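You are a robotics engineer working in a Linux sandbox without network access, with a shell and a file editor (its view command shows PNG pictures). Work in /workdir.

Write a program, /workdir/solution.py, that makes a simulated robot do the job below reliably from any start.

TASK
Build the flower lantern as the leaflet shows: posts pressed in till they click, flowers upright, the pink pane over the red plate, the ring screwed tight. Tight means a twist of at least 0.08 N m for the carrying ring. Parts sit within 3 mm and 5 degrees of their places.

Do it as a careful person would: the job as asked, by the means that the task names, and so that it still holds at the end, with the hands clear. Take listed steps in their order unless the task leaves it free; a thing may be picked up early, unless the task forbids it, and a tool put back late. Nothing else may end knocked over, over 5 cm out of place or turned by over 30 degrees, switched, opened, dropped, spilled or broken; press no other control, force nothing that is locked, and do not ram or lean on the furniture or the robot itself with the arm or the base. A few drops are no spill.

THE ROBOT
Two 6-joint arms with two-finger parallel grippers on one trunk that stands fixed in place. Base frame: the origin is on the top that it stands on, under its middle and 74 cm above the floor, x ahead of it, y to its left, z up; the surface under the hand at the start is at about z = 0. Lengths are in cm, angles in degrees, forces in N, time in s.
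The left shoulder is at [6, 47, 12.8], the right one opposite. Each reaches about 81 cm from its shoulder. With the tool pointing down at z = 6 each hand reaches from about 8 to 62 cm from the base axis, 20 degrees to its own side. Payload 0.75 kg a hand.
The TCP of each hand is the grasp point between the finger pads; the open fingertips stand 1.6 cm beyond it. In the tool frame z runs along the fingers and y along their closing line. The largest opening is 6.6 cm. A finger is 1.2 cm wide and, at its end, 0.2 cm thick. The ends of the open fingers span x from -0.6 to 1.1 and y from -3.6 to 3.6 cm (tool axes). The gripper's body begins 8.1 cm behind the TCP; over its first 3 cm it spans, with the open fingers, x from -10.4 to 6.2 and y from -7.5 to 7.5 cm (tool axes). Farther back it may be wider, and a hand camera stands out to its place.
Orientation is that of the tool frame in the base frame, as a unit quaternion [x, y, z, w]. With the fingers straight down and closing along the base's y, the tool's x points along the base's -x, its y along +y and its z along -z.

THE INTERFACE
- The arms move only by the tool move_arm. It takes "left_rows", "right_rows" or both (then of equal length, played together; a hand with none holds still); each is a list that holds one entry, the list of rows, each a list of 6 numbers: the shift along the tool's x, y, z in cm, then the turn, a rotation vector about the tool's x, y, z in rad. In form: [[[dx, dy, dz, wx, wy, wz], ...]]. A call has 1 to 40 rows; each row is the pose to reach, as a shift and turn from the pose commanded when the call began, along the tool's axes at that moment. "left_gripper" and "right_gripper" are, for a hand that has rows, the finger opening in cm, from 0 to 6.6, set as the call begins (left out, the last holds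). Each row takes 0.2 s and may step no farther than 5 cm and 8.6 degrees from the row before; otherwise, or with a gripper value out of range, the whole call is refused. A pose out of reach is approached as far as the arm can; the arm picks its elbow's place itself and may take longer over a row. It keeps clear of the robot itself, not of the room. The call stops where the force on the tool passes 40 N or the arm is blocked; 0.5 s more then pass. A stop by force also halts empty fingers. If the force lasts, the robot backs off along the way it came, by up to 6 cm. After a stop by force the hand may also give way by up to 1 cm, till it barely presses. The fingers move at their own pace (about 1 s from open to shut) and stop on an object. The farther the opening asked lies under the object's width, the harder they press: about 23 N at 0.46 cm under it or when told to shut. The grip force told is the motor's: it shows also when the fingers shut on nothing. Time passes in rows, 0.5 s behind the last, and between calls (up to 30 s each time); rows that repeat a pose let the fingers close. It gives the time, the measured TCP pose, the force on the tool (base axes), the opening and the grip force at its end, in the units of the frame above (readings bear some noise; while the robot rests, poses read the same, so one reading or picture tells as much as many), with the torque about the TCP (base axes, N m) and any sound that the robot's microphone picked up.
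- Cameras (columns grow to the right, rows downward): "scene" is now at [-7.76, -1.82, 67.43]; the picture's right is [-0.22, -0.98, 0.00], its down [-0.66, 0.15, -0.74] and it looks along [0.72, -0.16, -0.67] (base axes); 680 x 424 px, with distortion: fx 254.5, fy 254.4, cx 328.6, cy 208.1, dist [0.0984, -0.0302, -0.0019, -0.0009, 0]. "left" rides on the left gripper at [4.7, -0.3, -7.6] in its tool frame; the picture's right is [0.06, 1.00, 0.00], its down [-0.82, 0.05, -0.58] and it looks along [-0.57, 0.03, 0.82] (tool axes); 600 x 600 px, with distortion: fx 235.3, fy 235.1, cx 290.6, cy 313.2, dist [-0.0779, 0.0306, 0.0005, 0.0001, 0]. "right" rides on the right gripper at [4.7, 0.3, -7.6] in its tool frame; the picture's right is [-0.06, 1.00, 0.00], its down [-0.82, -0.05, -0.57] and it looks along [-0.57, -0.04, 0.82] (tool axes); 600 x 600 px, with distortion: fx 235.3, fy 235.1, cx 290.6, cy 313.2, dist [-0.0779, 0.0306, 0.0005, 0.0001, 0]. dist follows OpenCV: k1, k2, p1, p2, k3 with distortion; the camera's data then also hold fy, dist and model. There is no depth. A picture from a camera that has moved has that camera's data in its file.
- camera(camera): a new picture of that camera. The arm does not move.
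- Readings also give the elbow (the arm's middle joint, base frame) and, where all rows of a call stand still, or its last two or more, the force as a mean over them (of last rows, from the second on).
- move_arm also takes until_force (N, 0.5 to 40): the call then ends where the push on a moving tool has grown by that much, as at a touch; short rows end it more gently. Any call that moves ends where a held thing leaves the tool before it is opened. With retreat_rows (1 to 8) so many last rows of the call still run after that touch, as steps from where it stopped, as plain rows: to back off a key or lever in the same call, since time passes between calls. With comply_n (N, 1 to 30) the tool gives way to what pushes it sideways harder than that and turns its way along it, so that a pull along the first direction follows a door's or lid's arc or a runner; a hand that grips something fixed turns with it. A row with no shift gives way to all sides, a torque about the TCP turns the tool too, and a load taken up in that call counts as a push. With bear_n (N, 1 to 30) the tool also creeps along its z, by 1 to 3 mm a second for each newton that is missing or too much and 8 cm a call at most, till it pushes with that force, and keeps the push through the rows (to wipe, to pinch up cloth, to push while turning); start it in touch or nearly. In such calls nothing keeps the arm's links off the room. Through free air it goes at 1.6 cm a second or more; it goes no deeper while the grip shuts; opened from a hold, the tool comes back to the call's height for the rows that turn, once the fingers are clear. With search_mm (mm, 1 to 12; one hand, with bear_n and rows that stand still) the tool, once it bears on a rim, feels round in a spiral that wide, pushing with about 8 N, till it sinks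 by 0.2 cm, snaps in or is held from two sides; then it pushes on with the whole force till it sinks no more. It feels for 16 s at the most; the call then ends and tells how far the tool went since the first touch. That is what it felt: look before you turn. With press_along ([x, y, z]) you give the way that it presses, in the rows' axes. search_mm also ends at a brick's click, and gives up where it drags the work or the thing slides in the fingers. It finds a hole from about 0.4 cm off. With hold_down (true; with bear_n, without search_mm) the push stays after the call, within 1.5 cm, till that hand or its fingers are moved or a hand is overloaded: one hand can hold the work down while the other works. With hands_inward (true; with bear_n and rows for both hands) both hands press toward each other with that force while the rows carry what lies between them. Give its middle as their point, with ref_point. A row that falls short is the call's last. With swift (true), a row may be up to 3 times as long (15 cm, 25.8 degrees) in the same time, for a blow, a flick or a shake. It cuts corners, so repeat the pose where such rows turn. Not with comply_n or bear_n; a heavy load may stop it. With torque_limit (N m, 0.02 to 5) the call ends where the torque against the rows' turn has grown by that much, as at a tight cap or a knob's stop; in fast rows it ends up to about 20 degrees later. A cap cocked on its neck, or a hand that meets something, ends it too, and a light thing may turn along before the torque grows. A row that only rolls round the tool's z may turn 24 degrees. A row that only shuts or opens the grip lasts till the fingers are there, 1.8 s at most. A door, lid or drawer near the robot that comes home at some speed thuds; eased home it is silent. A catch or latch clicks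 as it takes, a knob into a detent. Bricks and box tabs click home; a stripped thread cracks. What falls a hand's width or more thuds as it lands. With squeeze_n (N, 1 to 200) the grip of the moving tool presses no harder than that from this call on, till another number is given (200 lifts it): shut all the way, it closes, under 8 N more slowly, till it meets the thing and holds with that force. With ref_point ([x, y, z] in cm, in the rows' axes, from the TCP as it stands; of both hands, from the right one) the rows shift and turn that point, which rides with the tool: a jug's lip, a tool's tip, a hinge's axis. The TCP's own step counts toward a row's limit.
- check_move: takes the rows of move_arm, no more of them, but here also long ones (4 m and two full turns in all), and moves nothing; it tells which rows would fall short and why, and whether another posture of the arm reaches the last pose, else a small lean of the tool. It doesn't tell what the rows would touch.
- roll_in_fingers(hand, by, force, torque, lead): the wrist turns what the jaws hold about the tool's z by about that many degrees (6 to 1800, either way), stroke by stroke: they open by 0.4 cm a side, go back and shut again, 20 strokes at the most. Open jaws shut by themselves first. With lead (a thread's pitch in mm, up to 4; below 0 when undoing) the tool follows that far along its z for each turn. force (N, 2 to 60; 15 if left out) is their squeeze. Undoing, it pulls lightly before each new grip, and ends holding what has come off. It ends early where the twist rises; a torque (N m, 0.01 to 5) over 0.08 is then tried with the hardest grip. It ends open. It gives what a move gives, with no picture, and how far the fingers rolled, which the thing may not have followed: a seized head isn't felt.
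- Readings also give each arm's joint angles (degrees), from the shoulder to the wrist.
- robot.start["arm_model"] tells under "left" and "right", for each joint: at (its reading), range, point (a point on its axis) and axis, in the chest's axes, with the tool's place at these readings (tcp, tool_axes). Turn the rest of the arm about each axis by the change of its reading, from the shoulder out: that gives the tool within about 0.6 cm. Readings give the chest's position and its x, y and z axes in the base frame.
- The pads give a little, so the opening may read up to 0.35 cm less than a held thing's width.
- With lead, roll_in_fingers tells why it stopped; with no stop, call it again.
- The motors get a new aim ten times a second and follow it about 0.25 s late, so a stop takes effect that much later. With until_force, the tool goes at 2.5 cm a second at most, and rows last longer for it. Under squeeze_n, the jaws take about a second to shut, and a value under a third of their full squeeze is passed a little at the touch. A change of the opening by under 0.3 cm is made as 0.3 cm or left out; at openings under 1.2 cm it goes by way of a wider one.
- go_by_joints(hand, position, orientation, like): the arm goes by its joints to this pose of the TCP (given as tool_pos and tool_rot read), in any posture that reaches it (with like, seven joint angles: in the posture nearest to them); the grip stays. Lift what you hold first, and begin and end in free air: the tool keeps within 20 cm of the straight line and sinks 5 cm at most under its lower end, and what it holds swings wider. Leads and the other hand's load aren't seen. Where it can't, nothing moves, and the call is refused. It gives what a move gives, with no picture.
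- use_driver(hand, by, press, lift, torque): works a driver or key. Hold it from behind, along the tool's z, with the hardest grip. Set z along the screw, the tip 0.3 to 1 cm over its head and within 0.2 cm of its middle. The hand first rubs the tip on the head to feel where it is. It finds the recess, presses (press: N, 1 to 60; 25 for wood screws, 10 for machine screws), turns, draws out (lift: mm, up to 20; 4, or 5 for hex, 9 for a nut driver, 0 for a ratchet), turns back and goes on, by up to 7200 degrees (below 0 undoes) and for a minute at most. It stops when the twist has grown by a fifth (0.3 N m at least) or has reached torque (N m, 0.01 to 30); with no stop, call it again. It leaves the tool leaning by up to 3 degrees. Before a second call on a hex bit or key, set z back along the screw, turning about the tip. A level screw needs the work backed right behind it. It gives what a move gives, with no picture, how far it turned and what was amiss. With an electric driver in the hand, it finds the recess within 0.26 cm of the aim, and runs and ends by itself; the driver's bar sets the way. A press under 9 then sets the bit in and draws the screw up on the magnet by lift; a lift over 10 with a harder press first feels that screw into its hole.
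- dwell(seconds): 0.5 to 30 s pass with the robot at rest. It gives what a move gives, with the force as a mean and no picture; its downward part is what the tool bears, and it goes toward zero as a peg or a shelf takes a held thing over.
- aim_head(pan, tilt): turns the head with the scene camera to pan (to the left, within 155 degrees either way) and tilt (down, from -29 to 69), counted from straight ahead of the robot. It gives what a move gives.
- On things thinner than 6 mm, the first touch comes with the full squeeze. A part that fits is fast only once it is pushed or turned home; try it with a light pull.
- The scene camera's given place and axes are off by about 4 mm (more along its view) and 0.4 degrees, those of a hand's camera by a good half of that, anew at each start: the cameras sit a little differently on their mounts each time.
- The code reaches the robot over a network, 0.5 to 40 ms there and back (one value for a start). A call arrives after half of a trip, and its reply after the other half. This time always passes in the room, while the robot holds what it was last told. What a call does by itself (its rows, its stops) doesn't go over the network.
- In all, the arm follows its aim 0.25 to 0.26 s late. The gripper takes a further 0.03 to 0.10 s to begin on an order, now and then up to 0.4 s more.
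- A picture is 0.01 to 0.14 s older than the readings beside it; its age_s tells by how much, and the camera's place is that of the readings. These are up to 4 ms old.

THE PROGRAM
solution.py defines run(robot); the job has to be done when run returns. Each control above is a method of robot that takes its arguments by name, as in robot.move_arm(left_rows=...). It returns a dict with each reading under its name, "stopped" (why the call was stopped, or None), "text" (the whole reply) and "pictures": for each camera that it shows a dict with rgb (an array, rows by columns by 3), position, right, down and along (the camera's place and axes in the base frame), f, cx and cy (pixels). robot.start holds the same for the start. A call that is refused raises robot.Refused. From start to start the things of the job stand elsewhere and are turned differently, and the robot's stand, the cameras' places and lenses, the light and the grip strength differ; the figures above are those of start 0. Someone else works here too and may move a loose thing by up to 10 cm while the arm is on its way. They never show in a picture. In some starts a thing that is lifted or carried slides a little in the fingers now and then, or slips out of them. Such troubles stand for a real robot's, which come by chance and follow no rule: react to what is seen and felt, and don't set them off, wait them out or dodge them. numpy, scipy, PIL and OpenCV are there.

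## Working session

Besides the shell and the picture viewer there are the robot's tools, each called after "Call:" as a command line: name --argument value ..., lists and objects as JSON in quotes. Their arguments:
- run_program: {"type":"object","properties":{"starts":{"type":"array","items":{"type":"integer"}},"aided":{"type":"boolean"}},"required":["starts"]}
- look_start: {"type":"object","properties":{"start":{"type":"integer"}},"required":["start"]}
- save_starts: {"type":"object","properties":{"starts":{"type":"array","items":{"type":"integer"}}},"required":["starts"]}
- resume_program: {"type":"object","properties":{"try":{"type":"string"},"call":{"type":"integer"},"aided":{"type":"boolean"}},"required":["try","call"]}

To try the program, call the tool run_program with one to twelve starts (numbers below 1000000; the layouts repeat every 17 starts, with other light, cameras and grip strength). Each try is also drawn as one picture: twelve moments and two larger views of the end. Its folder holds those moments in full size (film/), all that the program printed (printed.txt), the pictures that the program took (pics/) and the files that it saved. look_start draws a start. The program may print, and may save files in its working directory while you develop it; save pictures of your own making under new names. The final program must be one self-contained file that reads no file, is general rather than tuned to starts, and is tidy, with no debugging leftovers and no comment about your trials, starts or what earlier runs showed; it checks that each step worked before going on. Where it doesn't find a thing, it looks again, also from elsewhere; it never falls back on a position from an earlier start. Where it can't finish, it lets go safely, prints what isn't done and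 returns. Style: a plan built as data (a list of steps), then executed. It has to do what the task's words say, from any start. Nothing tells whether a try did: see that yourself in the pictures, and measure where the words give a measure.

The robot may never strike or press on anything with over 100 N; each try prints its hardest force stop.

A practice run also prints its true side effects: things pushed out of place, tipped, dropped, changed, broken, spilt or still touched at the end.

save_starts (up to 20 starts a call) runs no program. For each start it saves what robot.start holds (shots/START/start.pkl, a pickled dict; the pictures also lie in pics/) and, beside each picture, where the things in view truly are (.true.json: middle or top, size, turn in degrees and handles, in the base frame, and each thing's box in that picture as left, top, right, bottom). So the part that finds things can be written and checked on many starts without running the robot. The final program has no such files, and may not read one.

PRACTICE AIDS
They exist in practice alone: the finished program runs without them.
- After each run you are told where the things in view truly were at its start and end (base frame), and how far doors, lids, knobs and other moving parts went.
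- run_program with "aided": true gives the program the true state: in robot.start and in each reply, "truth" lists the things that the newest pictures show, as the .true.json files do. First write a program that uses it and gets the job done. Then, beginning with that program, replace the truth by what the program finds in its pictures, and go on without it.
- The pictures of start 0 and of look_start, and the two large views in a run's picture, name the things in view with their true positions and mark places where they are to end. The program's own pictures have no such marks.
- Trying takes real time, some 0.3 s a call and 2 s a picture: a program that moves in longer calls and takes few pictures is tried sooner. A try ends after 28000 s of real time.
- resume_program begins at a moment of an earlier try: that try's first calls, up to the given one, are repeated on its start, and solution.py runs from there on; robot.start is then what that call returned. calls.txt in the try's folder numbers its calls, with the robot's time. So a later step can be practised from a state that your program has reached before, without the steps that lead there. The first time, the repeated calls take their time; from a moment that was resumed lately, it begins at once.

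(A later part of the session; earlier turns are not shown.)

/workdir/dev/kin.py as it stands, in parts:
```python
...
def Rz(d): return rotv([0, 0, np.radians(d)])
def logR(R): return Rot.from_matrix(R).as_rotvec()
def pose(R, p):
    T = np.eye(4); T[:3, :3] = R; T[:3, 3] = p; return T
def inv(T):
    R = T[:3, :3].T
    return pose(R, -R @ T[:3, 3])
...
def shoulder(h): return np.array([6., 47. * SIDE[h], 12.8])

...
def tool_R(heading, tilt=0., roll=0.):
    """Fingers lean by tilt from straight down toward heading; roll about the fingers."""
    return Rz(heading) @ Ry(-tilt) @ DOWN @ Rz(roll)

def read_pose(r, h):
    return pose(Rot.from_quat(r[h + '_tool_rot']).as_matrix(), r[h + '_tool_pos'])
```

```bash
cd /workdir/dev && cat > mot0.py <<'EOF'
class Bot:
    def __init__(s, robot):
        s.robot = robot; s.r = robot.start
    def T(s, h): return read_pose(s.r, h)
    def rows(s, D, step=4., turn=7.):
        v = logR(D[:3, :3]); p = D[:3, 3]
        n = int(max(1, np.ceil(np.linalg.norm(p) / step), np.ceil(np.degrees(np.linalg.norm(v)) / turn)))
        return [[float(x) for x in np.r_[p, v] * (k + 1) / n] for k in range(n)]
    def go(s, h, T, grip=None, step=4., hold=0, **kw):
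        rows = s.rows(inv(s.T(h)) @ T, step)
        rows += [rows[-1]] * hold
        a = {h + '_rows': [rows]}
        if grip is not None: a[h + '_gripper'] = grip
        t = time.time()
        s.r = s.robot.move_arm(**a, **kw)
        E = inv(T) @ s.T(h)
        print(h, 'go', np.round(T[:3, 3], 2), 'err', np.round(s.T(h)[:3, 3] - T[:3, 3], 2), np.round(np.degrees(logR(E[:3, :3])), 2), 'F', s.r[h + '_contact_force'], s.r[h + '_wrist_torque'], 'gap', s.r[h + '_finger_gap'], s.r['stopped'], 'clk', s.r['clock'], 'rt %.1f' % (time.time() - t), list(s.r.get('pictures', {})))
        return s.r
    def pic(s, c):
        return s.robot.camera(camera=c)['pictures'][c]
EOF
cat > e1.py <<'EOF'
def run(robot):
    import os
    print(os.getcwd(), os.listdir('.'), os.path.exists('/workdir/dev'), [a for a in dir(robot) if not a.startswith('_')])
    b = Bot(robot)
    r = b.go('left', pose(tool_R(0), (36, 25, 26)))
    print(r['text']); print(r.keys())
    b.go('right', pose(tool_R(90), (40, -25, 28)))
    b.go('right', pose(tool_R(160, 20), (40, -19, 24)))
    b.pic('right')
    b.go('right', pose(tool_R(165, 20), (38, -12, 18)))
    b.pic('right')
    b.go('right', pose(tool_R(175, 10), (35, -8, 18)))
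    b.pic('right')
    r = robot.camera(camera='scene')
    print(r['text'], r.keys())
EOF
cat kin.py mot0.py e1.py > ../solution.py
```

```text
(no output)
```

Call:
run_program --starts '[0]' --aided true

```text
start 0: the program ran to its end; ended at 10 s after 9 calls; force stops 0; side effects: none; picture: runs/003_start0/film.png
truly, at the start (base frame, cm): lantern base middle [42.7, -1.8, 1.2], turned 169.0 degrees; blue flower pane middle [41.5, 21.2, 6.5], turned 86.0 degrees; yellow flower pane middle [54.3, 20.4, 6.5], turned 86.0 degrees; green flower pane middle [35.1, 21.6, 6.5], turned 86.0 degrees; pink flower pane middle [47.9, 20.8, 6.5], turned 86.0 degrees; lantern roof middle [49.1, -38.2, 4.3], turned 85.0 degrees; grooved corner post middle [37.5, -43.0, 7.5], turned 86.0 degrees; grooved corner post middle [37.9, -37.4, 7.5], turned 86.0 degrees; grooved corner post middle [38.4, -31.9, 7.5], turned 86.0 degrees; grooved corner post middle [38.8, -26.3, 7.5], turned 86.0 degrees; carrying ring middle [39.6, 33.3, 3.1], turned 86.0 degrees; post rack board middle [47.1, -35.3, 1.2], turned 86.0 degrees; flower lantern leaflet middle [17.5, -8.7, 13.3], turned 90.0 degrees; pane rack board middle [45.2, 26.0, 1.4], turned 86.0 degrees
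truly, at the end (base frame, cm): lantern base middle [42.7, -1.8, 1.2], turned 169.0 degrees; blue flower pane middle [41.5, 21.2, 6.5], turned 86.0 degrees; yellow flower pane middle [54.3, 20.4, 6.5], turned 86.0 degrees; green flower pane middle [35.1, 21.6, 6.5], turned 86.0 degrees; pink flower pane middle [47.9, 20.8, 6.5], turned 86.0 degrees; lantern roof middle [49.1, -38.2, 4.3], turned 85.0 degrees; grooved corner post middle [37.5, -43.0, 7.5], turned 86.0 degrees; grooved corner post middle [37.9, -37.4, 7.5], turned 86.0 degrees; grooved corner post middle [38.4, -31.9, 7.5], turned 86.0 degrees; grooved corner post middle [38.8, -26.3, 7.5], turned 86.0 degrees; carrying ring middle [39.6, 33.3, 3.1], turned 86.0 degrees; flower lantern leaflet middle [17.5, -8.7, 13.3], turned 90.0 degrees; pane rack board middle [45.2, 26.0, 1.4], turned 86.0 degrees; post rack board middle [47.1, -35.3, 1.2], turned 86.0 degrees
/workdir/runs/003_start0 ['.link', 'solution.py', 'printed.txt', 'pics'] True ['Refused', 'start']
left go [36. 25. 26.] err [ 0.26 -0.19 -0.36] [ 0.    0.34 -0.11] F [10.5, -8.1, 4.2] [-0.08, -0.28, 0.07] gap 6.59 None clk 1.6 rt 1.5 []
clock: 1.6
left_tool_pos: [36.26, 24.81, 25.64]
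left_tool_rot: [-0.001, 1.0, 0.0, -0.003]
left_contact_force: [10.5, -8.1, 4.2]
left_wrist_torque: [-0.08, -0.28, 0.07]
left_finger_gap: 6.59
left_finger_force: 0.1
left_joint angles: [36.2, 3.5, 0.0, 80.4, 0.2, 96.4, 36.3]
left_elbow: [12.28, 42.39, 42.4]
right_tool_pos: [36.33, -29.51, 24.32]
right_tool_rot: [-0.001, 1.0, -0.004, -0.006]
right_contact_force: [-6.5, -4.3, -4.9]
right_wrist_torque: [0.16, -0.29, -0.05]
right_finger_gap: 6.59
right_finger_force: 0.0
right_joint angles: [30.0, -1.1, 0.0, 88.5, 0.0, 93.5, 29.9]
right_elbow: [10.59, -44.3, 42.9]
left joints allow a turn about the tool's z of: [210.0, -130.0]
chest position: [-0.01, -0.01, 12.81]
chest axes: [[1.0, 0.0, 0.0], [0.0, 1.0, 0.0], [0.0, 0.0, 1.0]]
head pan, tilt: [-12.5, 42.2]
dict_keys(['stopped', 'text', 'clock', 'left_tool_pos', 'left_tool_rot', 'left_contact_force', 'left_wrist_torque', 'left_finger_gap', 'left_finger_force', 'left_joint angles', 'left_elbow', 'right_tool_pos', 'right_tool_rot', 'right_contact_force', 'right_wrist_torque', 'right_finger_gap', 'right_finger_force', 'right_joint angles', 'right_elbow', "left joints allow a turn about the tool's z of", 'chest position', 'chest axes', 'head pan, tilt', 'truth', 'pictures'])
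right go [ 40. -25.  28.] err [-0.05 -0.16  0.05] [ 0.32 -0.    0.65] F [-8.9, -6.1, -8.3] [0.16, -0.3, -0.01] gap 6.59 None clk 4.7 rt 3.6 []
right go [ 40. -19.  24.] err [0.05 0.07 0.08] [-0.24  0.15 -0.08] F [-14.2, -7.9, -8.0] [0.04, -0.28, -0.1] gap 6.59 None clk 7.5 rt 2.4 []
right go [ 38. -12.  18.] err [ 0.04 -0.03  0.13] [-0.19 -0.2  -0.5 ] F [-8.5, -7.3, -3.0] [-0.15, -0.01, 0.04] gap 6.59 None clk 8.6 rt 0.9 []
right go [35. -8. 18.] err [-0.15  0.37 -0.94] [-0.68 -0.54  0.12] F [7.9, 10.0, 2.1] [-0.19, 0.27, 0.03] gap 6.59 None clk 9.6 rt 1.2 []
taken dict_keys(['stopped', 'text', 'taken', 'truth', 'pictures'])
```

```bash
cd /workdir; ls -R runs/003_start0; cat runs/003_start0/calls.txt; cat > dev/mont.py <<'EOF'
import sys, cv2, numpy as np
# usage: mont.py out cols scale file[:x0,y0,x1,y1] ...
out, cols, sc = sys.argv[1], int(sys.argv[2]), float(sys.argv[3])
ims = []
for a in sys.argv[4:]:
    f, *c = a.split(':'); im = cv2.imread(f)
    if c:
        x0, y0, x1, y1 = map(int, c[0].split(',')); im = im[y0:y1, x0:x1]
    im = cv2.resize(im, None, fx=sc, fy=sc, interpolation=cv2.INTER_CUBIC if sc > 1 else cv2.INTER_AREA)
    cv2.putText(im, f.split('/')[-1][:-4], (3, 12), 0, 0.4, (0, 255, 255), 1)
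    ims.append(im)
H = max(i.shape[0] for i in ims); W = max(i.shape[1] for i in ims)
ims = [cv2.copyMakeBorder(i, 0, H - i.shape[0], 0, W - i.shape[1], 0) for i in ims]
while len(ims) % cols: ims.append(ims[0] * 0)
cv2.imwrite(out, np.vstack([np.hstack(ims[j:j + cols]) for j in range(0, len(ims), cols)]))
EOF
python3 dev/mont.py v/a.png 2 1 runs/003_start0/pics/*.png
```

```text
runs/003_start0:
calls.txt
film
film.png
pics
printed.txt
solution.py

runs/003_start0/film:
00_0s.png
01_0s.png
02_7s.png
03_7s.png
04_7s.png
05_7s.png
06_10s.png
07_10s.png
08_10s.png
09_10s.png
10_10s.png
11_10s.png

runs/003_start0/pics:
000_left.json
000_left.png
000_right.json
000_right.png
000_scene.json
000_scene.png
005_right.json
005_right.png
007_right.json
007_right.png
009_right.json
009_right.png
010_scene.json
010_scene.png
1 1.6 s move_arm
2 4.7 s move_arm
3 7.5 s move_arm
4 7.5 s camera
5 8.6 s move_arm
6 8.6 s camera
7 9.6 s move_arm
8 9.6 s camera
9 9.6 s camera
```

View /workdir/v/a.png

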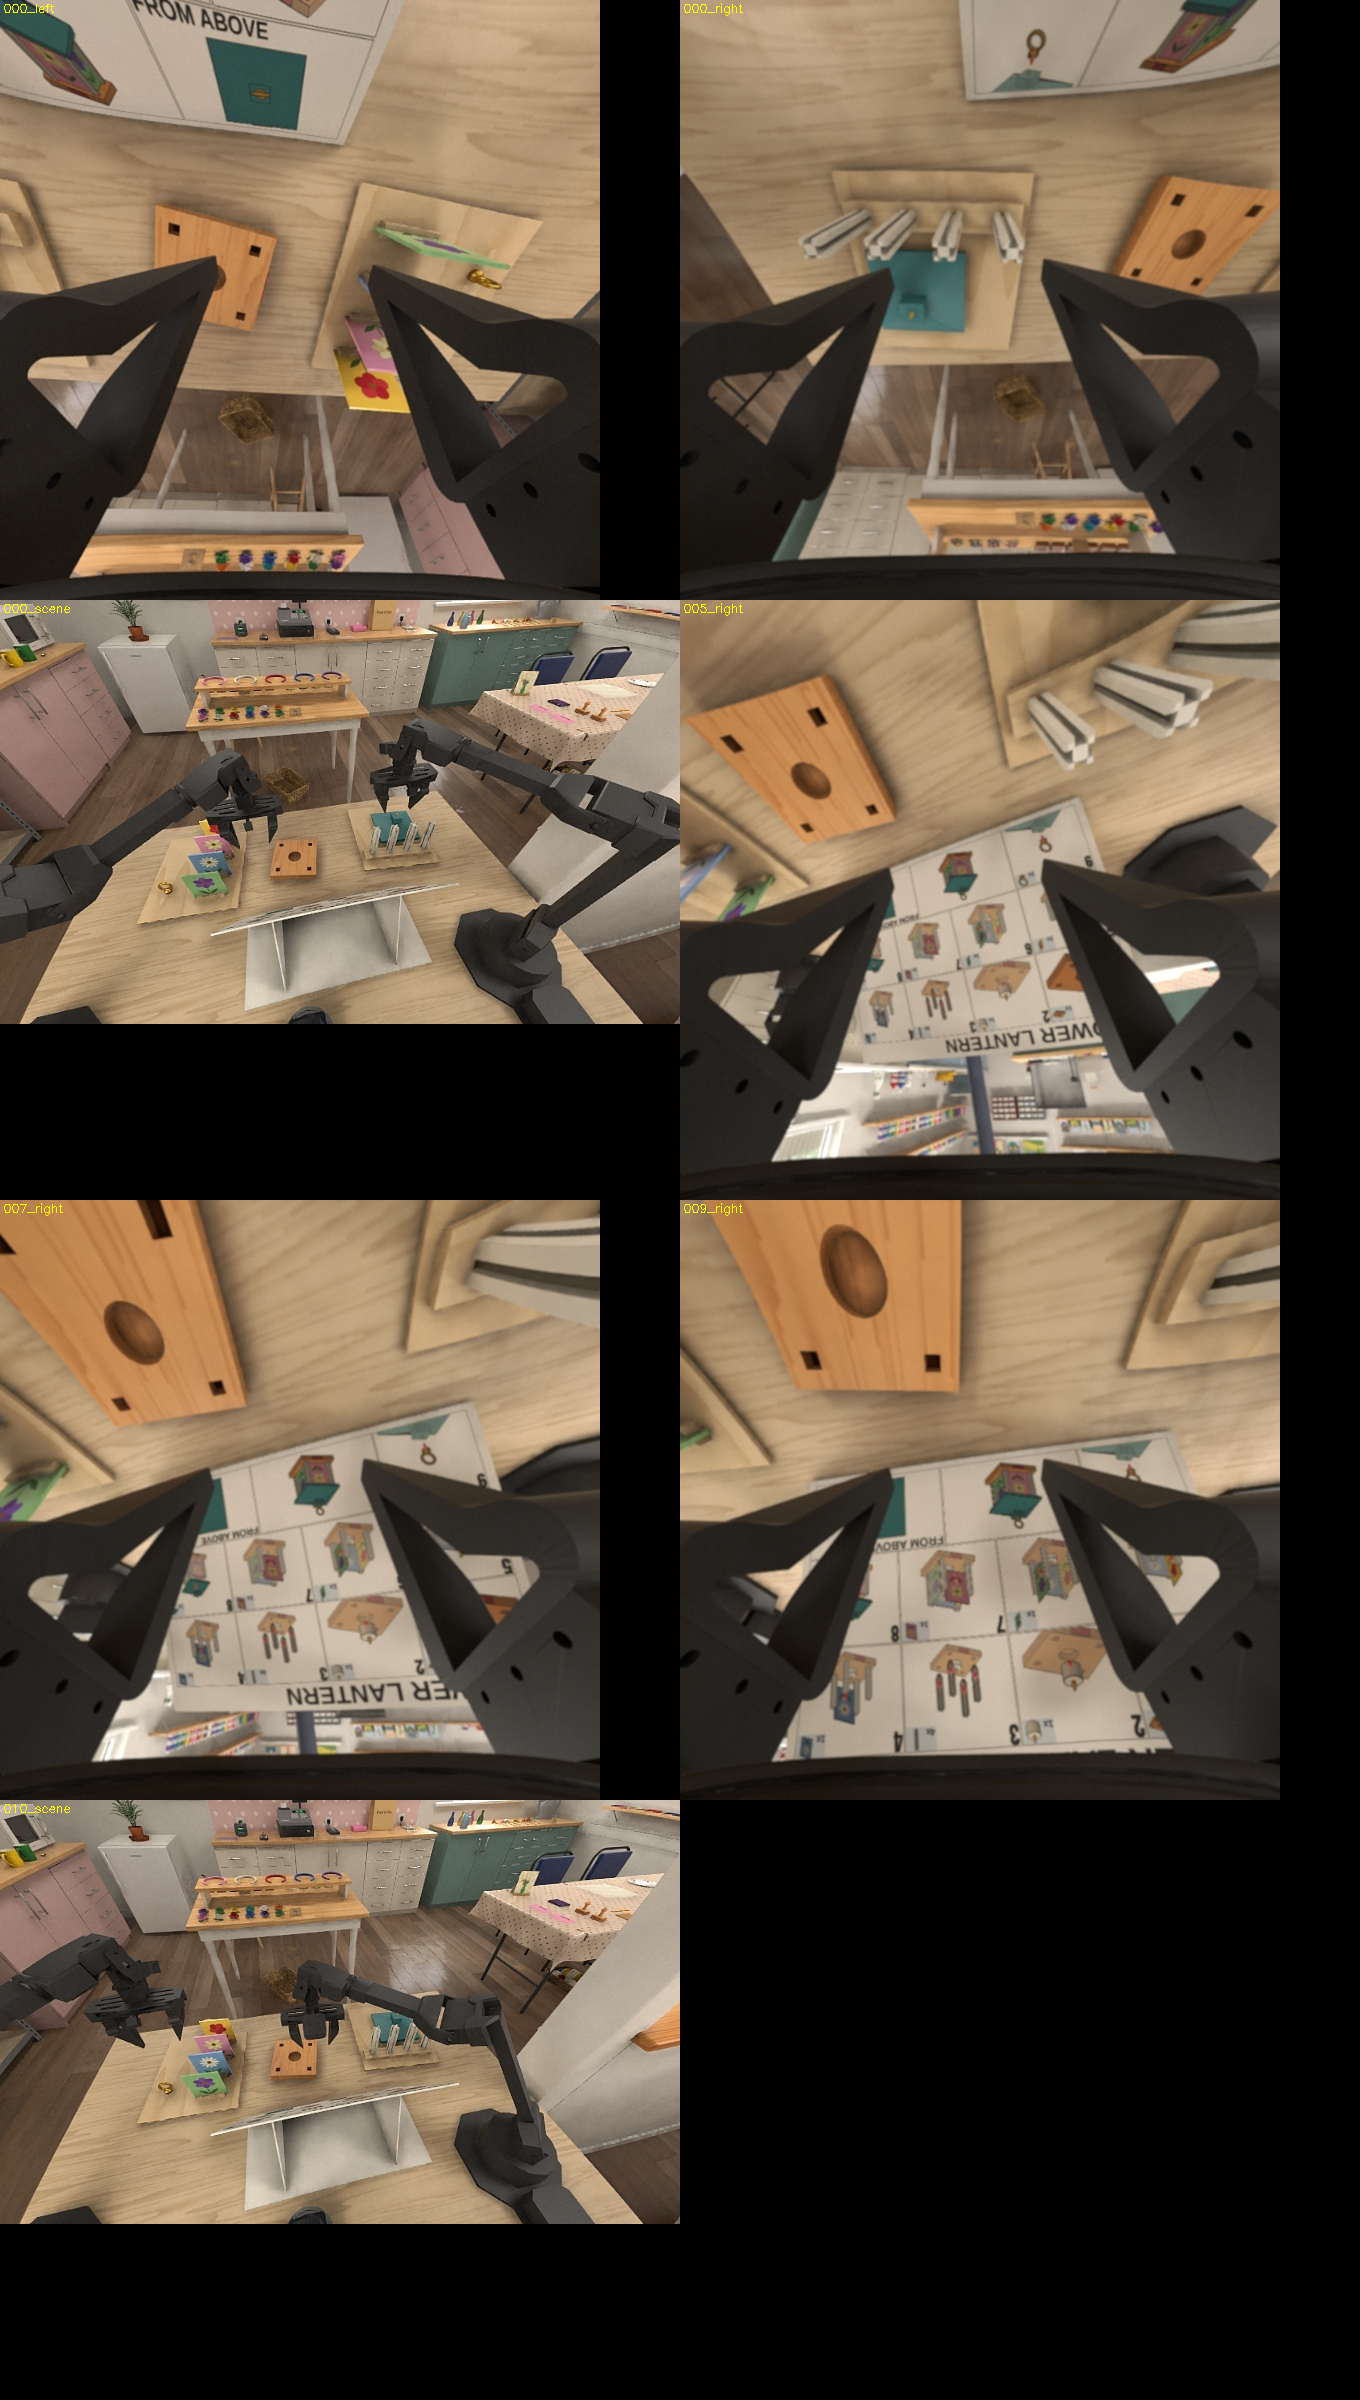

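```bash
cd /workdir; python3 -c "
import cv2
im=cv2.imread('runs/003_start0/pics/009_right.png')[215:570,80:560]
im=cv2.rotate(im,cv2.ROTATE_180)
cv2.imwrite('v/a.png',cv2.resize(im,None,fx=2.6,fy=2.6,interpolation=cv2.INTER_CUBIC))
print(cv2.imread('runs/003_start0/film.png').shape, cv2.imread('runs/003_start0/film/11_10s.png').shape)
"
```

```text
(1000, 1280, 3) (400, 640, 3)
```

View /workdir/v/a.png

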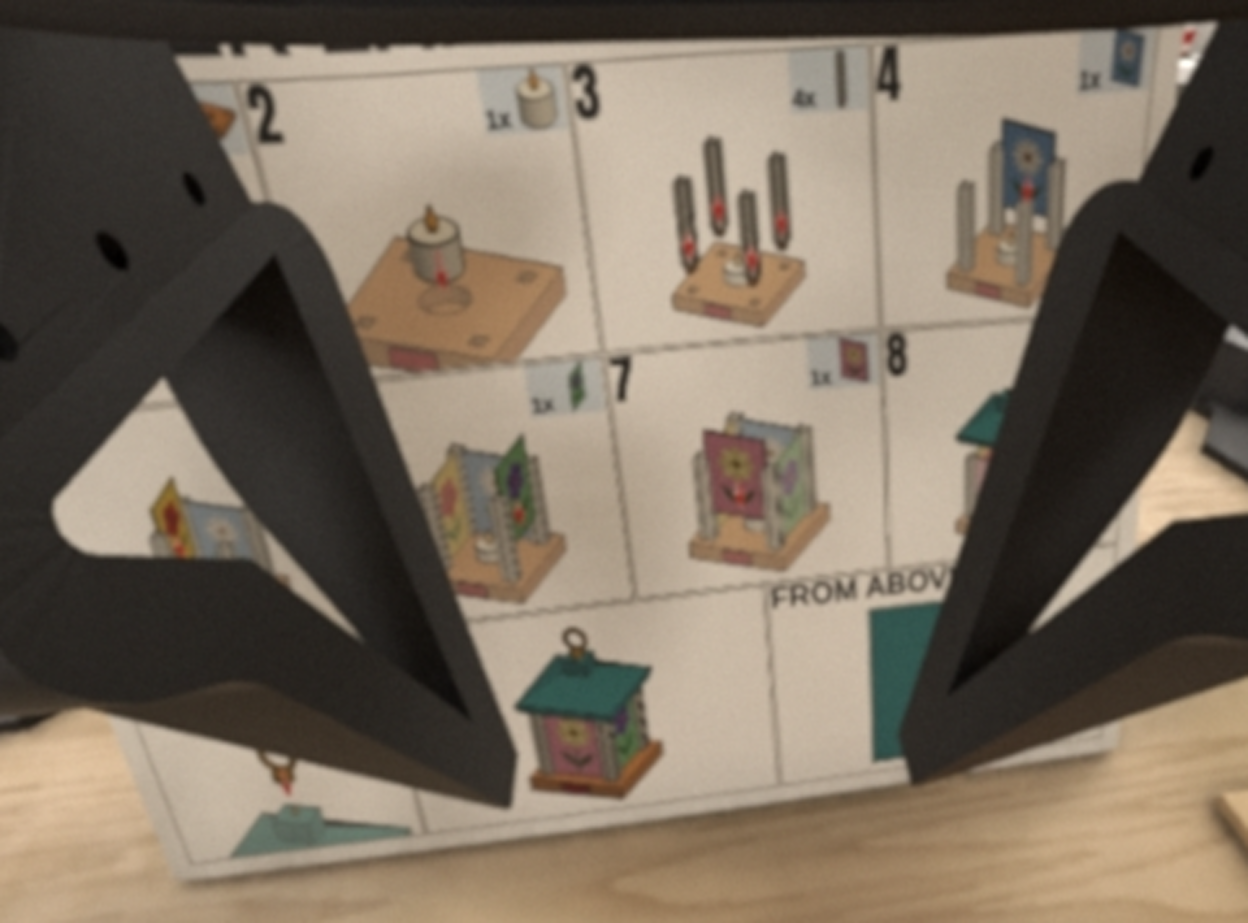

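View /workdir/runs/003_start0/film.png

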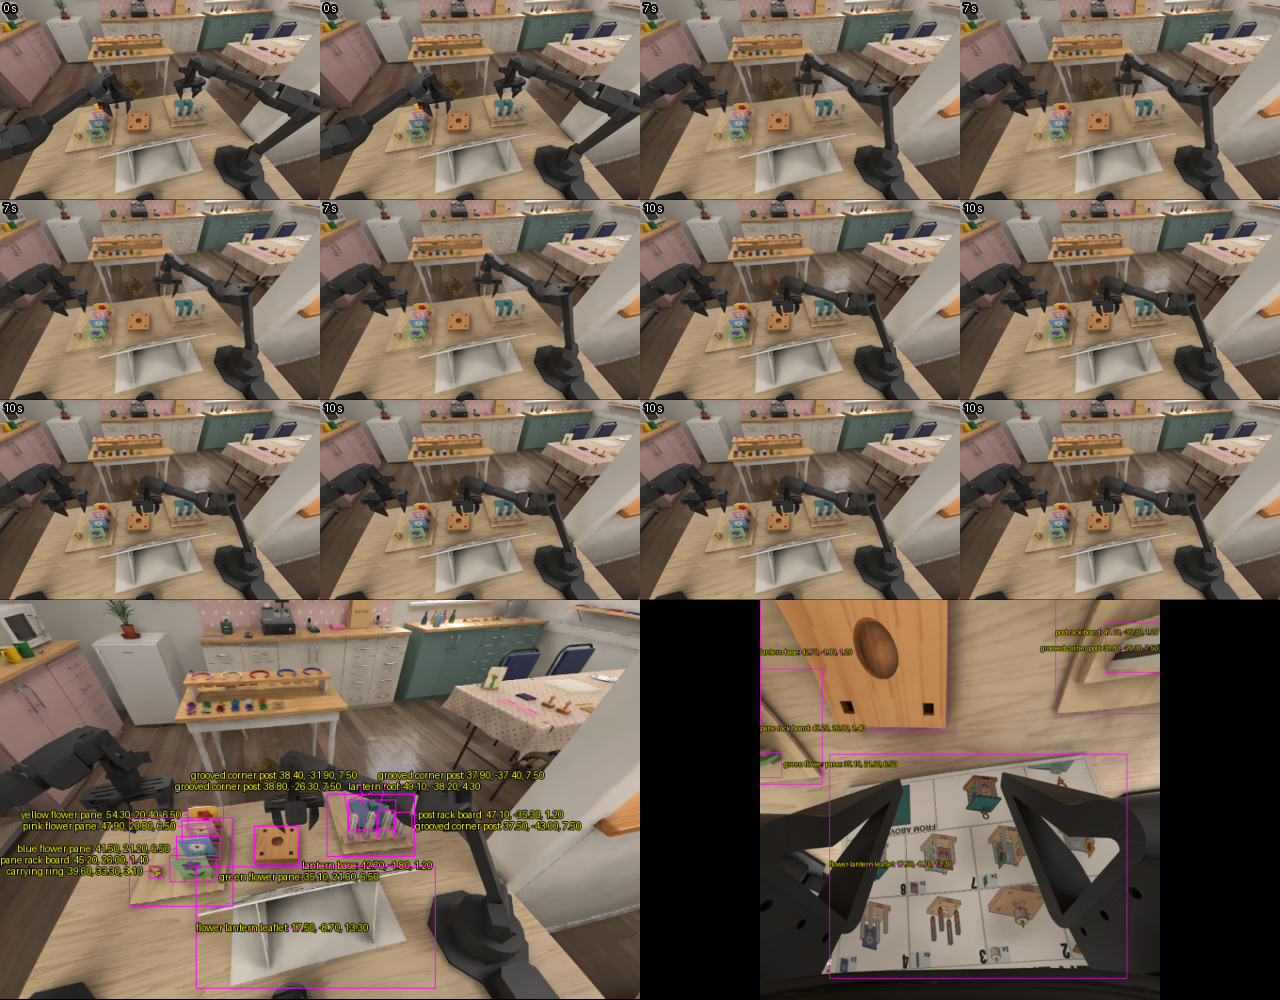

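```bash
cd /workdir/dev && cat >> mot0.py <<'EOF'
    def shot(s, c):
        import pickle
        o = s.robot.camera(camera=c)
        if not hasattr(s, 'log'): s.log = []
        rec = dict(cam=c, pic=o['pictures'][c], read={k: v for k, v in s.r.items() if k not in ('pictures', 'truth')}, truth=o.get('truth'))
        pickle.dump(rec, open('shot%03d.pkl' % len(s.log), 'wb')); s.log.append(1)
        return rec
def radial(h, p):
    d = np.array(p[:2]) - shoulder(h)[:2]
    return np.degrees(np.arctan2(d[1], d[0]))
EOF
cat > e2.py <<'EOF'
def run(robot):
    b = Bot(robot)
    for p, hd, tl in [((42, 22, 24), 0, 0), ((52, 22, 22), 0, 0), ((60, 22, 22), 0, 15), ((58, 28, 18), -90, 0), ((48, 33, 16), -90, 0),((40, 34, 8), 0, 0), ((40, 25, 24), -30, 0), ((45, 5, 18), -45, 30), ((40, 30, 24), 0, 0)]:
        b.go('left', pose(tool_R(hd, tl), p)); b.shot('left')
    for p, hd, tl in [((38, -30, 18), 0, 0), ((44, -32, 22), 0, 0), ((52, -37, 18), 0, 0), ((54, -34, 14), 0, 10), ((50, -25, 24), 45, 10), ((46, -2, 14), 48, 30), ((44, -2, 7), 48, 40), ((40, -6, 10), 48, 10)]:
        b.go('right', pose(tool_R(hd, tl), p)); b.shot('right')
    b.shot('scene')
EOF
cat kin.py mot0.py e2.py > ../solution.py
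```

```text
(no output)
```

Call:
run_program --starts '[0]' --aided true

```text
start 0: the program ran to its end; ended at 27 s after 35 calls; force stops 0; side effects: none; picture: runs/004_start0/film.png
truly, at the start (base frame, cm): lantern base middle [42.7, -1.8, 1.2], turned 169.0 degrees; blue flower pane middle [41.5, 21.2, 6.5], turned 86.0 degrees; yellow flower pane middle [54.3, 20.4, 6.5], turned 86.0 degrees; green flower pane middle [35.1, 21.6, 6.5], turned 86.0 degrees; pink flower pane middle [47.9, 20.8, 6.5], turned 86.0 degrees; lantern roof middle [49.1, -38.2, 4.3], turned 85.0 degrees; grooved corner post middle [37.5, -43.0, 7.5], turned 86.0 degrees; grooved corner post middle [37.9, -37.4, 7.5], turned 86.0 degrees; grooved corner post middle [38.4, -31.9, 7.5], turned 86.0 degrees; grooved corner post middle [38.8, -26.3, 7.5], turned 86.0 degrees; carrying ring middle [39.6, 33.3, 3.1], turned 86.0 degrees; post rack board middle [47.1, -35.3, 1.2], turned 86.0 degrees; flower lantern leaflet middle [17.5, -8.7, 13.3], turned 90.0 degrees; pane rack board middle [45.2, 26.0, 1.4], turned 86.0 degrees
truly, at the end (base frame, cm): lantern base middle [42.7, -1.8, 1.2], turned 169.0 degrees; flameless votive light middle [63.4, 25.9, 2.5], turned 104.0 degrees; blue flower pane middle [41.5, 21.2, 6.5], turned 86.0 degrees; yellow flower pane middle [54.3, 20.4, 6.5], turned 86.0 degrees; green flower pane middle [35.1, 21.6, 6.5], turned 86.0 degrees; pink flower pane middle [47.9, 20.8, 6.5], turned 86.0 degrees; lantern roof middle [49.1, -38.2, 4.3], turned 85.0 degrees; grooved corner post middle [37.5, -43.0, 7.5], turned 86.0 degrees; grooved corner post middle [37.9, -37.4, 7.5], turned 86.0 degrees; grooved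 corner post middle [38.4, -31.9, 7.5], turned 86.0 degrees; grooved corner post middle [38.8, -26.3, 7.5], turned 86.0 degrees; carrying ring middle [39.6, 33.3, 3.1], turned 86.0 degrees; flower lantern leaflet middle [17.5, -8.7, 13.3], turned 90.0 degrees; pane rack board middle [45.2, 26.0, 1.4], turned 86.0 degrees; post rack board middle [47.1, -35.3, 1.2], turned 86.0 degrees
left go [42. 22. 24.] err [ 0.23 -0.11 -0.65] [-0.23  0.8  -0.34] F [15.3, -10.7, 5.6] [0.13, 0.01, 0.07] gap 6.59 None clk 1.6 rt 1.2 []
left go [52. 22. 22.] err [-0.39  0.14  0.64] [ 0.57 -0.34  0.23] F [-17.8, 10.0, -9.5] [0.03, -0.12, 0.05] gap 6.59 None clk 2.8 rt 0.9 []
left go [60. 22. 22.] err [-5.56 -0.08  0.2 ] [ 0.39 10.19  0.3 ] F [-5.3, 3.0, -2.0] [-0.05, 0.13, -0.03] gap 6.59 None clk 3.7 rt 1.0 []
left go [58. 28. 18.] err [-0.37 -0.67  0.9 ] [ -1.46  -1.14 -10.3 ] F [-8.4, 3.1, -1.9] [-0.18, -0.18, 0.0] gap 6.59 None clk 6.7 rt 2.6 []
left go [48. 33. 16.] err [ 0.43 -0.03 -0.65] [ 0.57  0.08 -0.32] F [15.5, -6.1, 2.4] [-0.02, 0.16, 0.04] gap 6.59 None clk 8.2 rt 1.3 []
left go [40. 34.  8.] err [-0.29  0.29  0.29] [-0.23  0.11  0.46] F [12.7, -4.5, -1.6] [0.19, 0.15, -0.07] gap 6.59 None clk 11.3 rt 2.3 []
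left go [40. 25. 24.] err [-0.61  0.22  0.32] [-0.34 -0.38 -0.57] F [-9.9, 7.5, -6.0] [-0.19, -0.03, 0.05] gap 6.59 None clk 12.9 rt 1.3 []
left go [45.  5. 18.] err [-0.04 -0.03 -0.17] [0.04 0.93 0.18] F [-10.9, 11.6, -3.8] [0.09, 0.23, 0.02] gap 6.59 None clk 14.7 rt 1.4 []
left go [40. 30. 24.] err [ 0.78 -0.39 -0.73] [ 0.57 -0.34  0.57] F [12.9, -6.5, 4.1] [-0.01, -0.25, 0.02] gap 6.59 None clk 16.8 rt 1.6 []
right go [ 38. -30.  18.] err [-0.02  0.07  0.53] [-0.34 -0.69  0.23] F [-0.7, 0.4, 3.8] [-0.17, 0.12, -0.02] gap 6.59 None clk 17.8 rt 0.8 []
right go [ 44. -32.  22.] err [-0.01  0.   -0.7 ] [ 0.34  0.46 -0.11] F [-9.6, -4.1, -5.8] [0.09, -0.25, -0.04] gap 6.59 None clk 18.7 rt 0.8 []
right go [ 52. -37.  18.] err [-0.15 -0.06  0.24] [-0.11  0.34 -0.11] F [-14.0, -2.0, -3.7] [-0.08, -0.33, 0.01] gap 6.59 None clk 19.9 rt 1.0 []
right go [ 54. -34.  14.] err [0.28 0.21 0.12] [-0.48  0.24 -0.19] F [3.9, 0.9, 3.2] [0.07, 0.19, -0.01] gap 6.59 None clk 20.8 rt 1.4 []
right go [ 50. -25.  24.] err [ 0.05 -0.19 -1.03] [0.75 0.84 0.71] F [-4.3, -2.6, -6.8] [0.01, -0.32, -0.03] gap 6.59 None clk 22.8 rt 1.9 []
right go [46. -2. 14.] err [-0.3   0.05  0.51] [ 0.03 -0.1  -0.68] F [-4.9, -5.8, 2.0] [-0.18, 0.24, 0.02] gap 6.59 None clk 24.9 rt 2.7 []
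right go [44. -2.  7.] err [ 0.24  0.05 -1.1 ] [ 0.07  1.19 -0.21] F [10.5, 11.8, -5.3] [0.01, 0.09, -0.06] gap 6.59 None clk 25.8 rt 1.4 []
right go [40. -6. 10.] err [ 0.04 -0.28  0.89] [-0.03 -1.71  0.33] F [-7.7, -8.1, -2.0] [0.11, -0.17, 0.01] gap 6.59 None clk 27.4 rt 2.0 []
```

```bash
cd /workdir; ls runs/004_start0/pics/*.png | tr '\n' ' '; P=runs/004_start0/pics; python3 dev/mont.py v/a.png 3 0.8 $(for f in $(ls $P/0*_left.png | tail -n +2); do echo $f:20,0,580,480; done)
```

```text
runs/004_start0/pics/000_left.png runs/004_start0/pics/000_right.png runs/004_start0/pics/000_scene.png runs/004_start0/pics/002_left.png runs/004_start0/pics/004_left.png runs/004_start0/pics/006_left.png runs/004_start0/pics/009_left.png runs/004_start0/pics/011_left.png runs/004_start0/pics/013_left.png runs/004_start0/pics/016_left.png runs/004_start0/pics/018_left.png runs/004_start0/pics/020_left.png runs/004_start0/pics/022_right.png runs/004_start0/pics/025_right.png runs/004_start0/pics/027_right.png runs/004_start0/pics/029_right.png runs/004_start0/pics/031_right.png runs/004_start0/pics/034_right.png runs/004_start0/pics/036_right.png runs/004_start0/pics/038_right.png runs/004_start0/pics/039_scene.png 
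```

View /workdir/v/a.png

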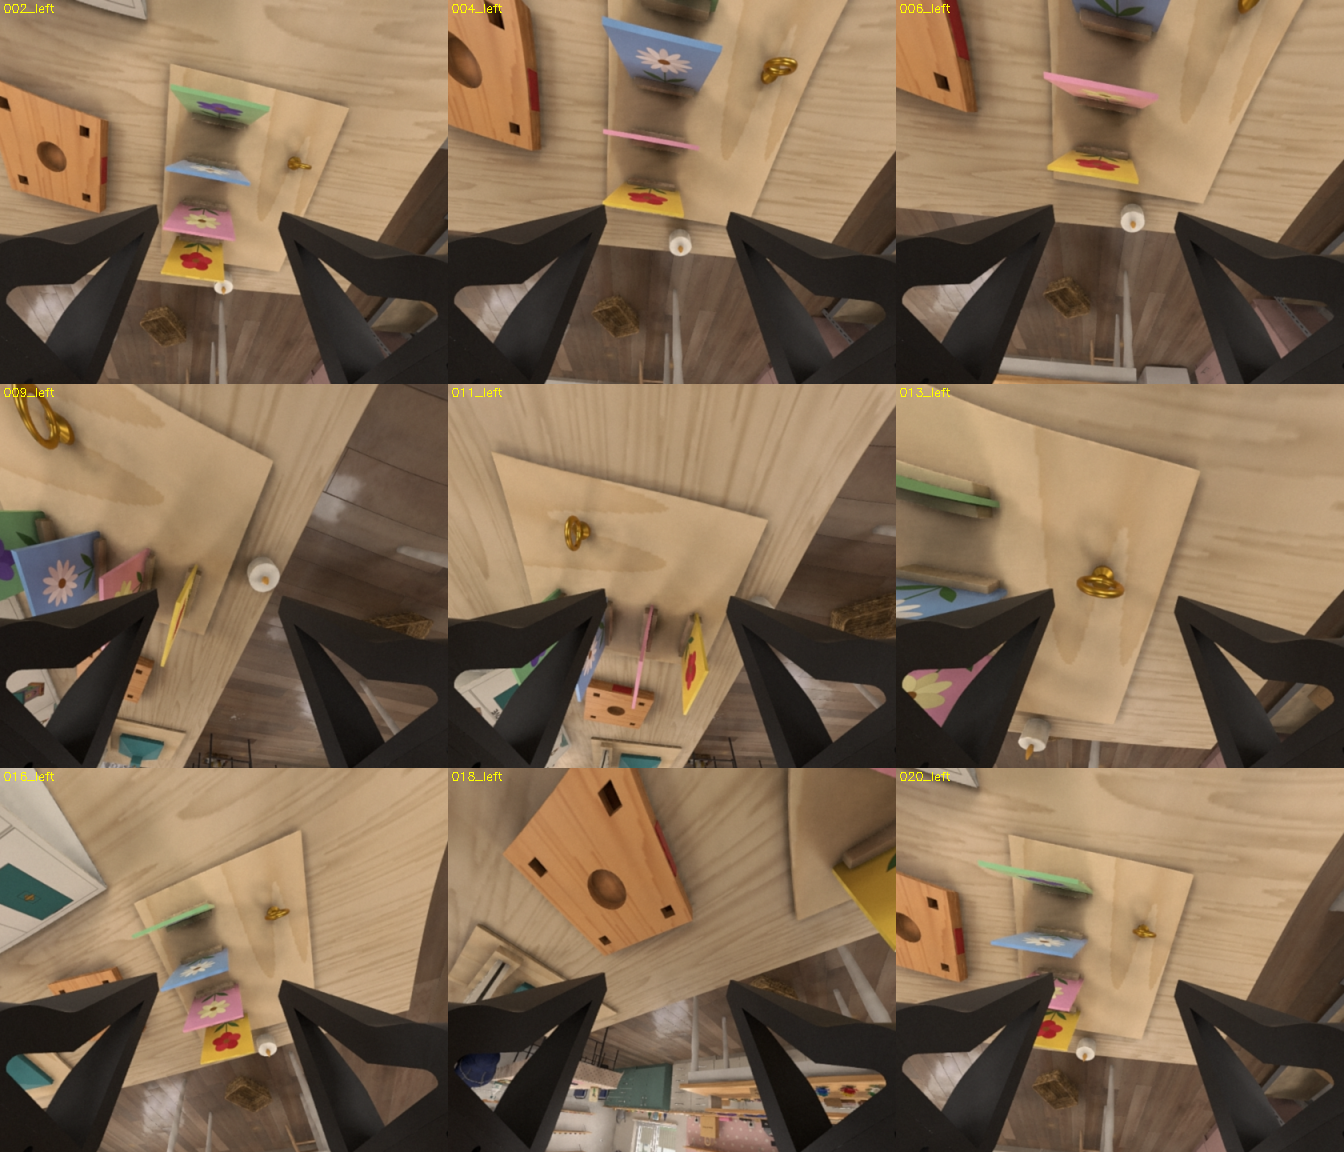

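```bash
cd /workdir; P=runs/004_start0/pics; python3 dev/mont.py v/a.png 3 1 $(for f in $(ls $P/0*_right.png | tail -n +2); do echo $f:60,0,520,380; done)
```

```text
(no output)
```

View /workdir/v/a.png

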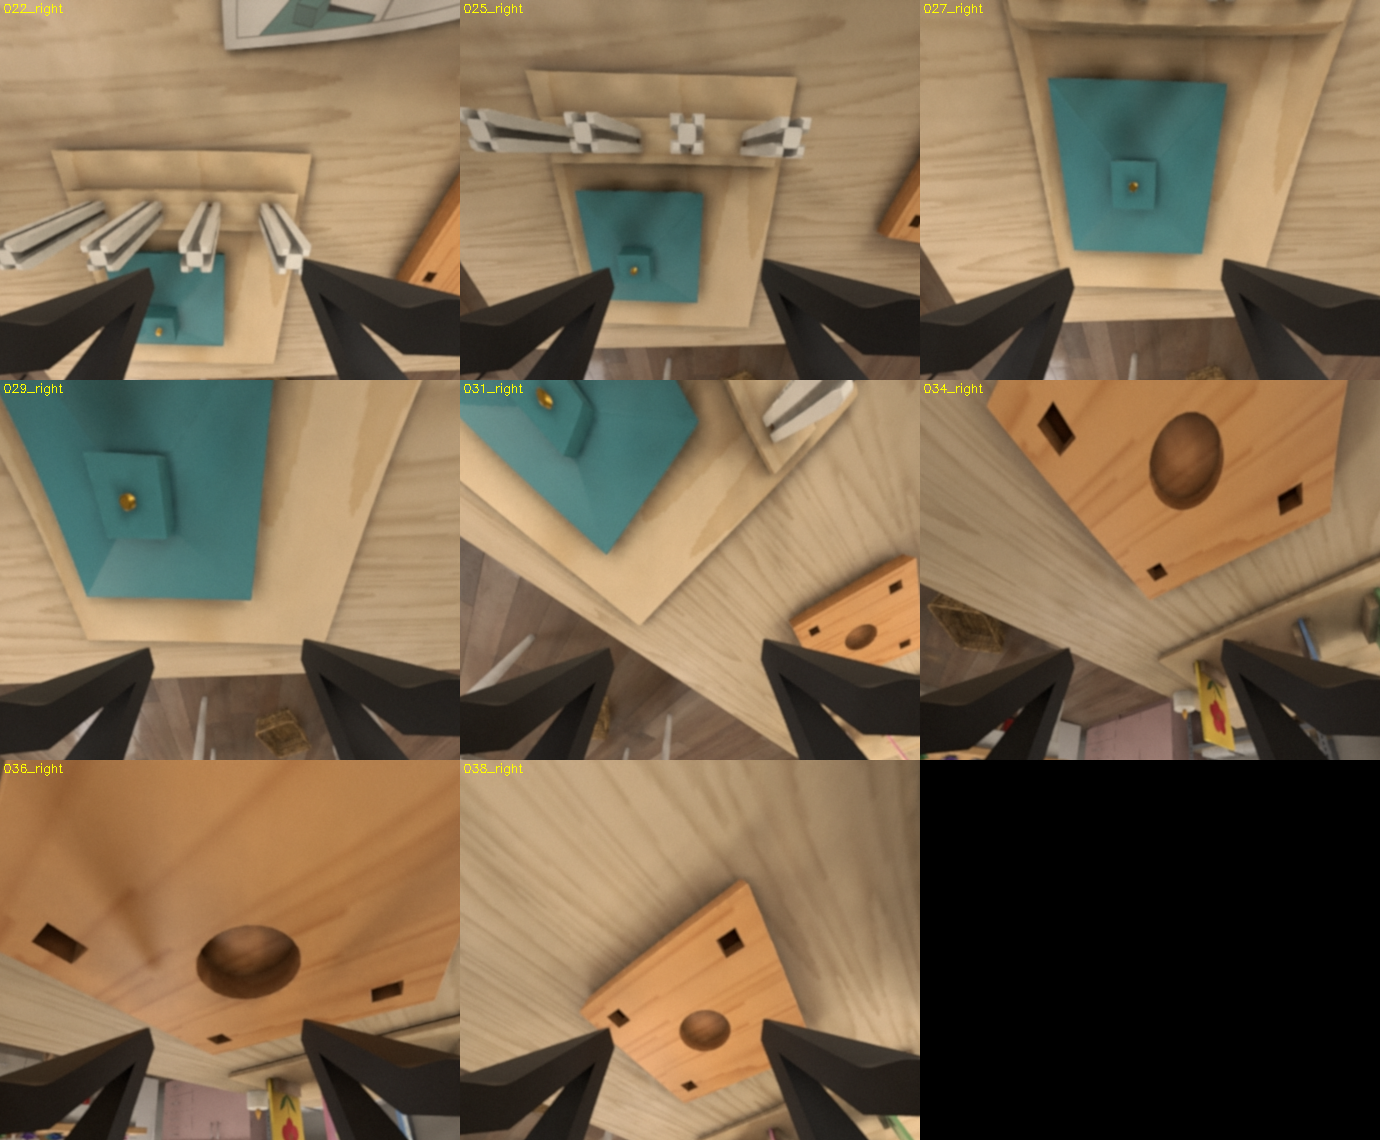

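```bash
cd /workdir/dev && cat > cam.py <<'EOF'
import cv2
class Cam:
    """A picture with its lens and pose (camera to base)."""
    def __init__(s, pic):
        s.rgb = pic['rgb']; s.h, s.w = s.rgb.shape[:2]
        s.K = np.array([[pic['f'], 0, pic['cx']], [0, pic.get('fy', pic['f']), pic['cy']], [0, 0, 1.]])
        s.dist = np.array(pic.get('dist', np.zeros(5)), float)
        U, _, V = np.linalg.svd(np.array([pic['right'], pic['down'], pic['along']], float).T)
        s.T = pose(U @ V, pic['position'])
    def local(s, P):
        z = np.maximum(P[..., 2], 1e-3); x = P[..., 0] / z; y = P[..., 1] / z
        k1, k2, p1, p2, k3 = s.dist
        r2 = np.minimum(x * x + y * y, 4.)
        g = 1 + r2 * (k1 + r2 * (k2 + r2 * k3))
        return np.stack([s.K[0, 0] * (x * g + 2 * p1 * x * y + p2 * (r2 + 2 * x * x)) + s.K[0, 2],
                         s.K[1, 1] * (y * g + p1 * (r2 + 2 * y * y) + 2 * p2 * x * y) + s.K[1, 2]], -1)
    def project(s, P, T=None):
        T = s.T if T is None else T
        return s.local((np.asarray(P, float) - T[:3, 3]) @ T[:3, :3])
    def rays(s, uv, T=None):
        T = s.T if T is None else T
        uv = np.asarray(uv, float)
        n = cv2.undistortPointsIter(uv.reshape(-1, 1, 2), s.K, s.dist, None, None, (3, 30, 1e-6)).reshape(-1, 2)
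        return (np.c_[n, np.ones(len(n))] @ T[:3, :3].T).reshape(uv.shape[:-1] + (3,))
    def on_plane(s, uv, z, T=None):
        T = s.T if T is None else T
        d = s.rays(uv, T)
        return T[:3, 3] + d * ((z - T[2, 3]) / d[..., 2:3])
def ap(T, P): return np.asarray(P, float) @ T[:3, :3].T + T[:3, 3]
EOF
cat > common.py <<'EOF'
import os
for _f in ('kin.py','cam.py'): exec(open(os.path.join(os.path.dirname(__file__),_f)).read())
import pickle, glob
np.set_printoptions(precision=2, suppress=True, linewidth=160)
def load(run, i): return pickle.load(open(f'/workdir/runs/{run}/shot{i:03d}.pkl','rb'))
def boxedges(c, s):
    import itertools
    V=np.array(list(itertools.product((-.5,.5),repeat=3)))
    return [(c+V[i]*s,c+V[j]*s) for i in range(8) for j in range(i) if np.abs(V[i]-V[j]).sum()==1]
def draw(img, cam, segs, col, sc=1, T=None):
    for a,b in segs:
        P=np.linspace(a,b,12); TT=cam.T if T is None else T
        if ((P-TT[:3,3])@TT[:3,2]).min()<1: continue
        uv=(cam.project(P,T)+.5)*sc-.5
        cv2.polylines(img,[np.clip(uv*16,-1e6,1e6).astype(np.int32)],False,col,1,cv2.LINE_AA,4)
EOF
cat > t.py <<'EOF'
from common import *
ims=[]
for i in (0,3,6,10,11,16):
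    s=load('004_start0',i); c=Cam(s['pic']); img=c.rgb[...,::-1].copy()
    for t in s['truth']['things'] if isinstance(s['truth'],dict) else s['truth']:
        if 'leaf' in t['name']: continue
        T=pose(Rz(t['yaw']),t['centre'])
        draw(img,c,[(ap(T,a),ap(T,b)) for a,b in boxedges(np.zeros(3),np.array(t['size']))],(255,0,0))
    ims.append(img[:380,60:520])
print(s['truth'][0] if isinstance(s['truth'],list) else s['truth'].keys())
cv2.imwrite('../v/a.png',np.vstack([np.hstack(ims[:3]),np.hstack(ims[3:])]))
EOF
python3 t.py; cd ..; P=runs/004_start0/pics; python3 dev/mont.py v/b.png 3 4 $P/025_right.png:240,85,340,185 $P/025_right.png:130,85,230,185 $P/013_left.png:225,195,325,295 $P/009_left.png:20,0,120,100 $P/013_left.png:140,400,240,500 $P/013_left.png:60,110,160,210
```

```text
{'name': 'lantern base', 'centre': [42.7, -1.8, 1.2], 'size': [13.6, 13.8, 2.4], 'yaw': 169.0, 'tilt': 0, 'foot_top_z': [0.0, 2.4]}
```

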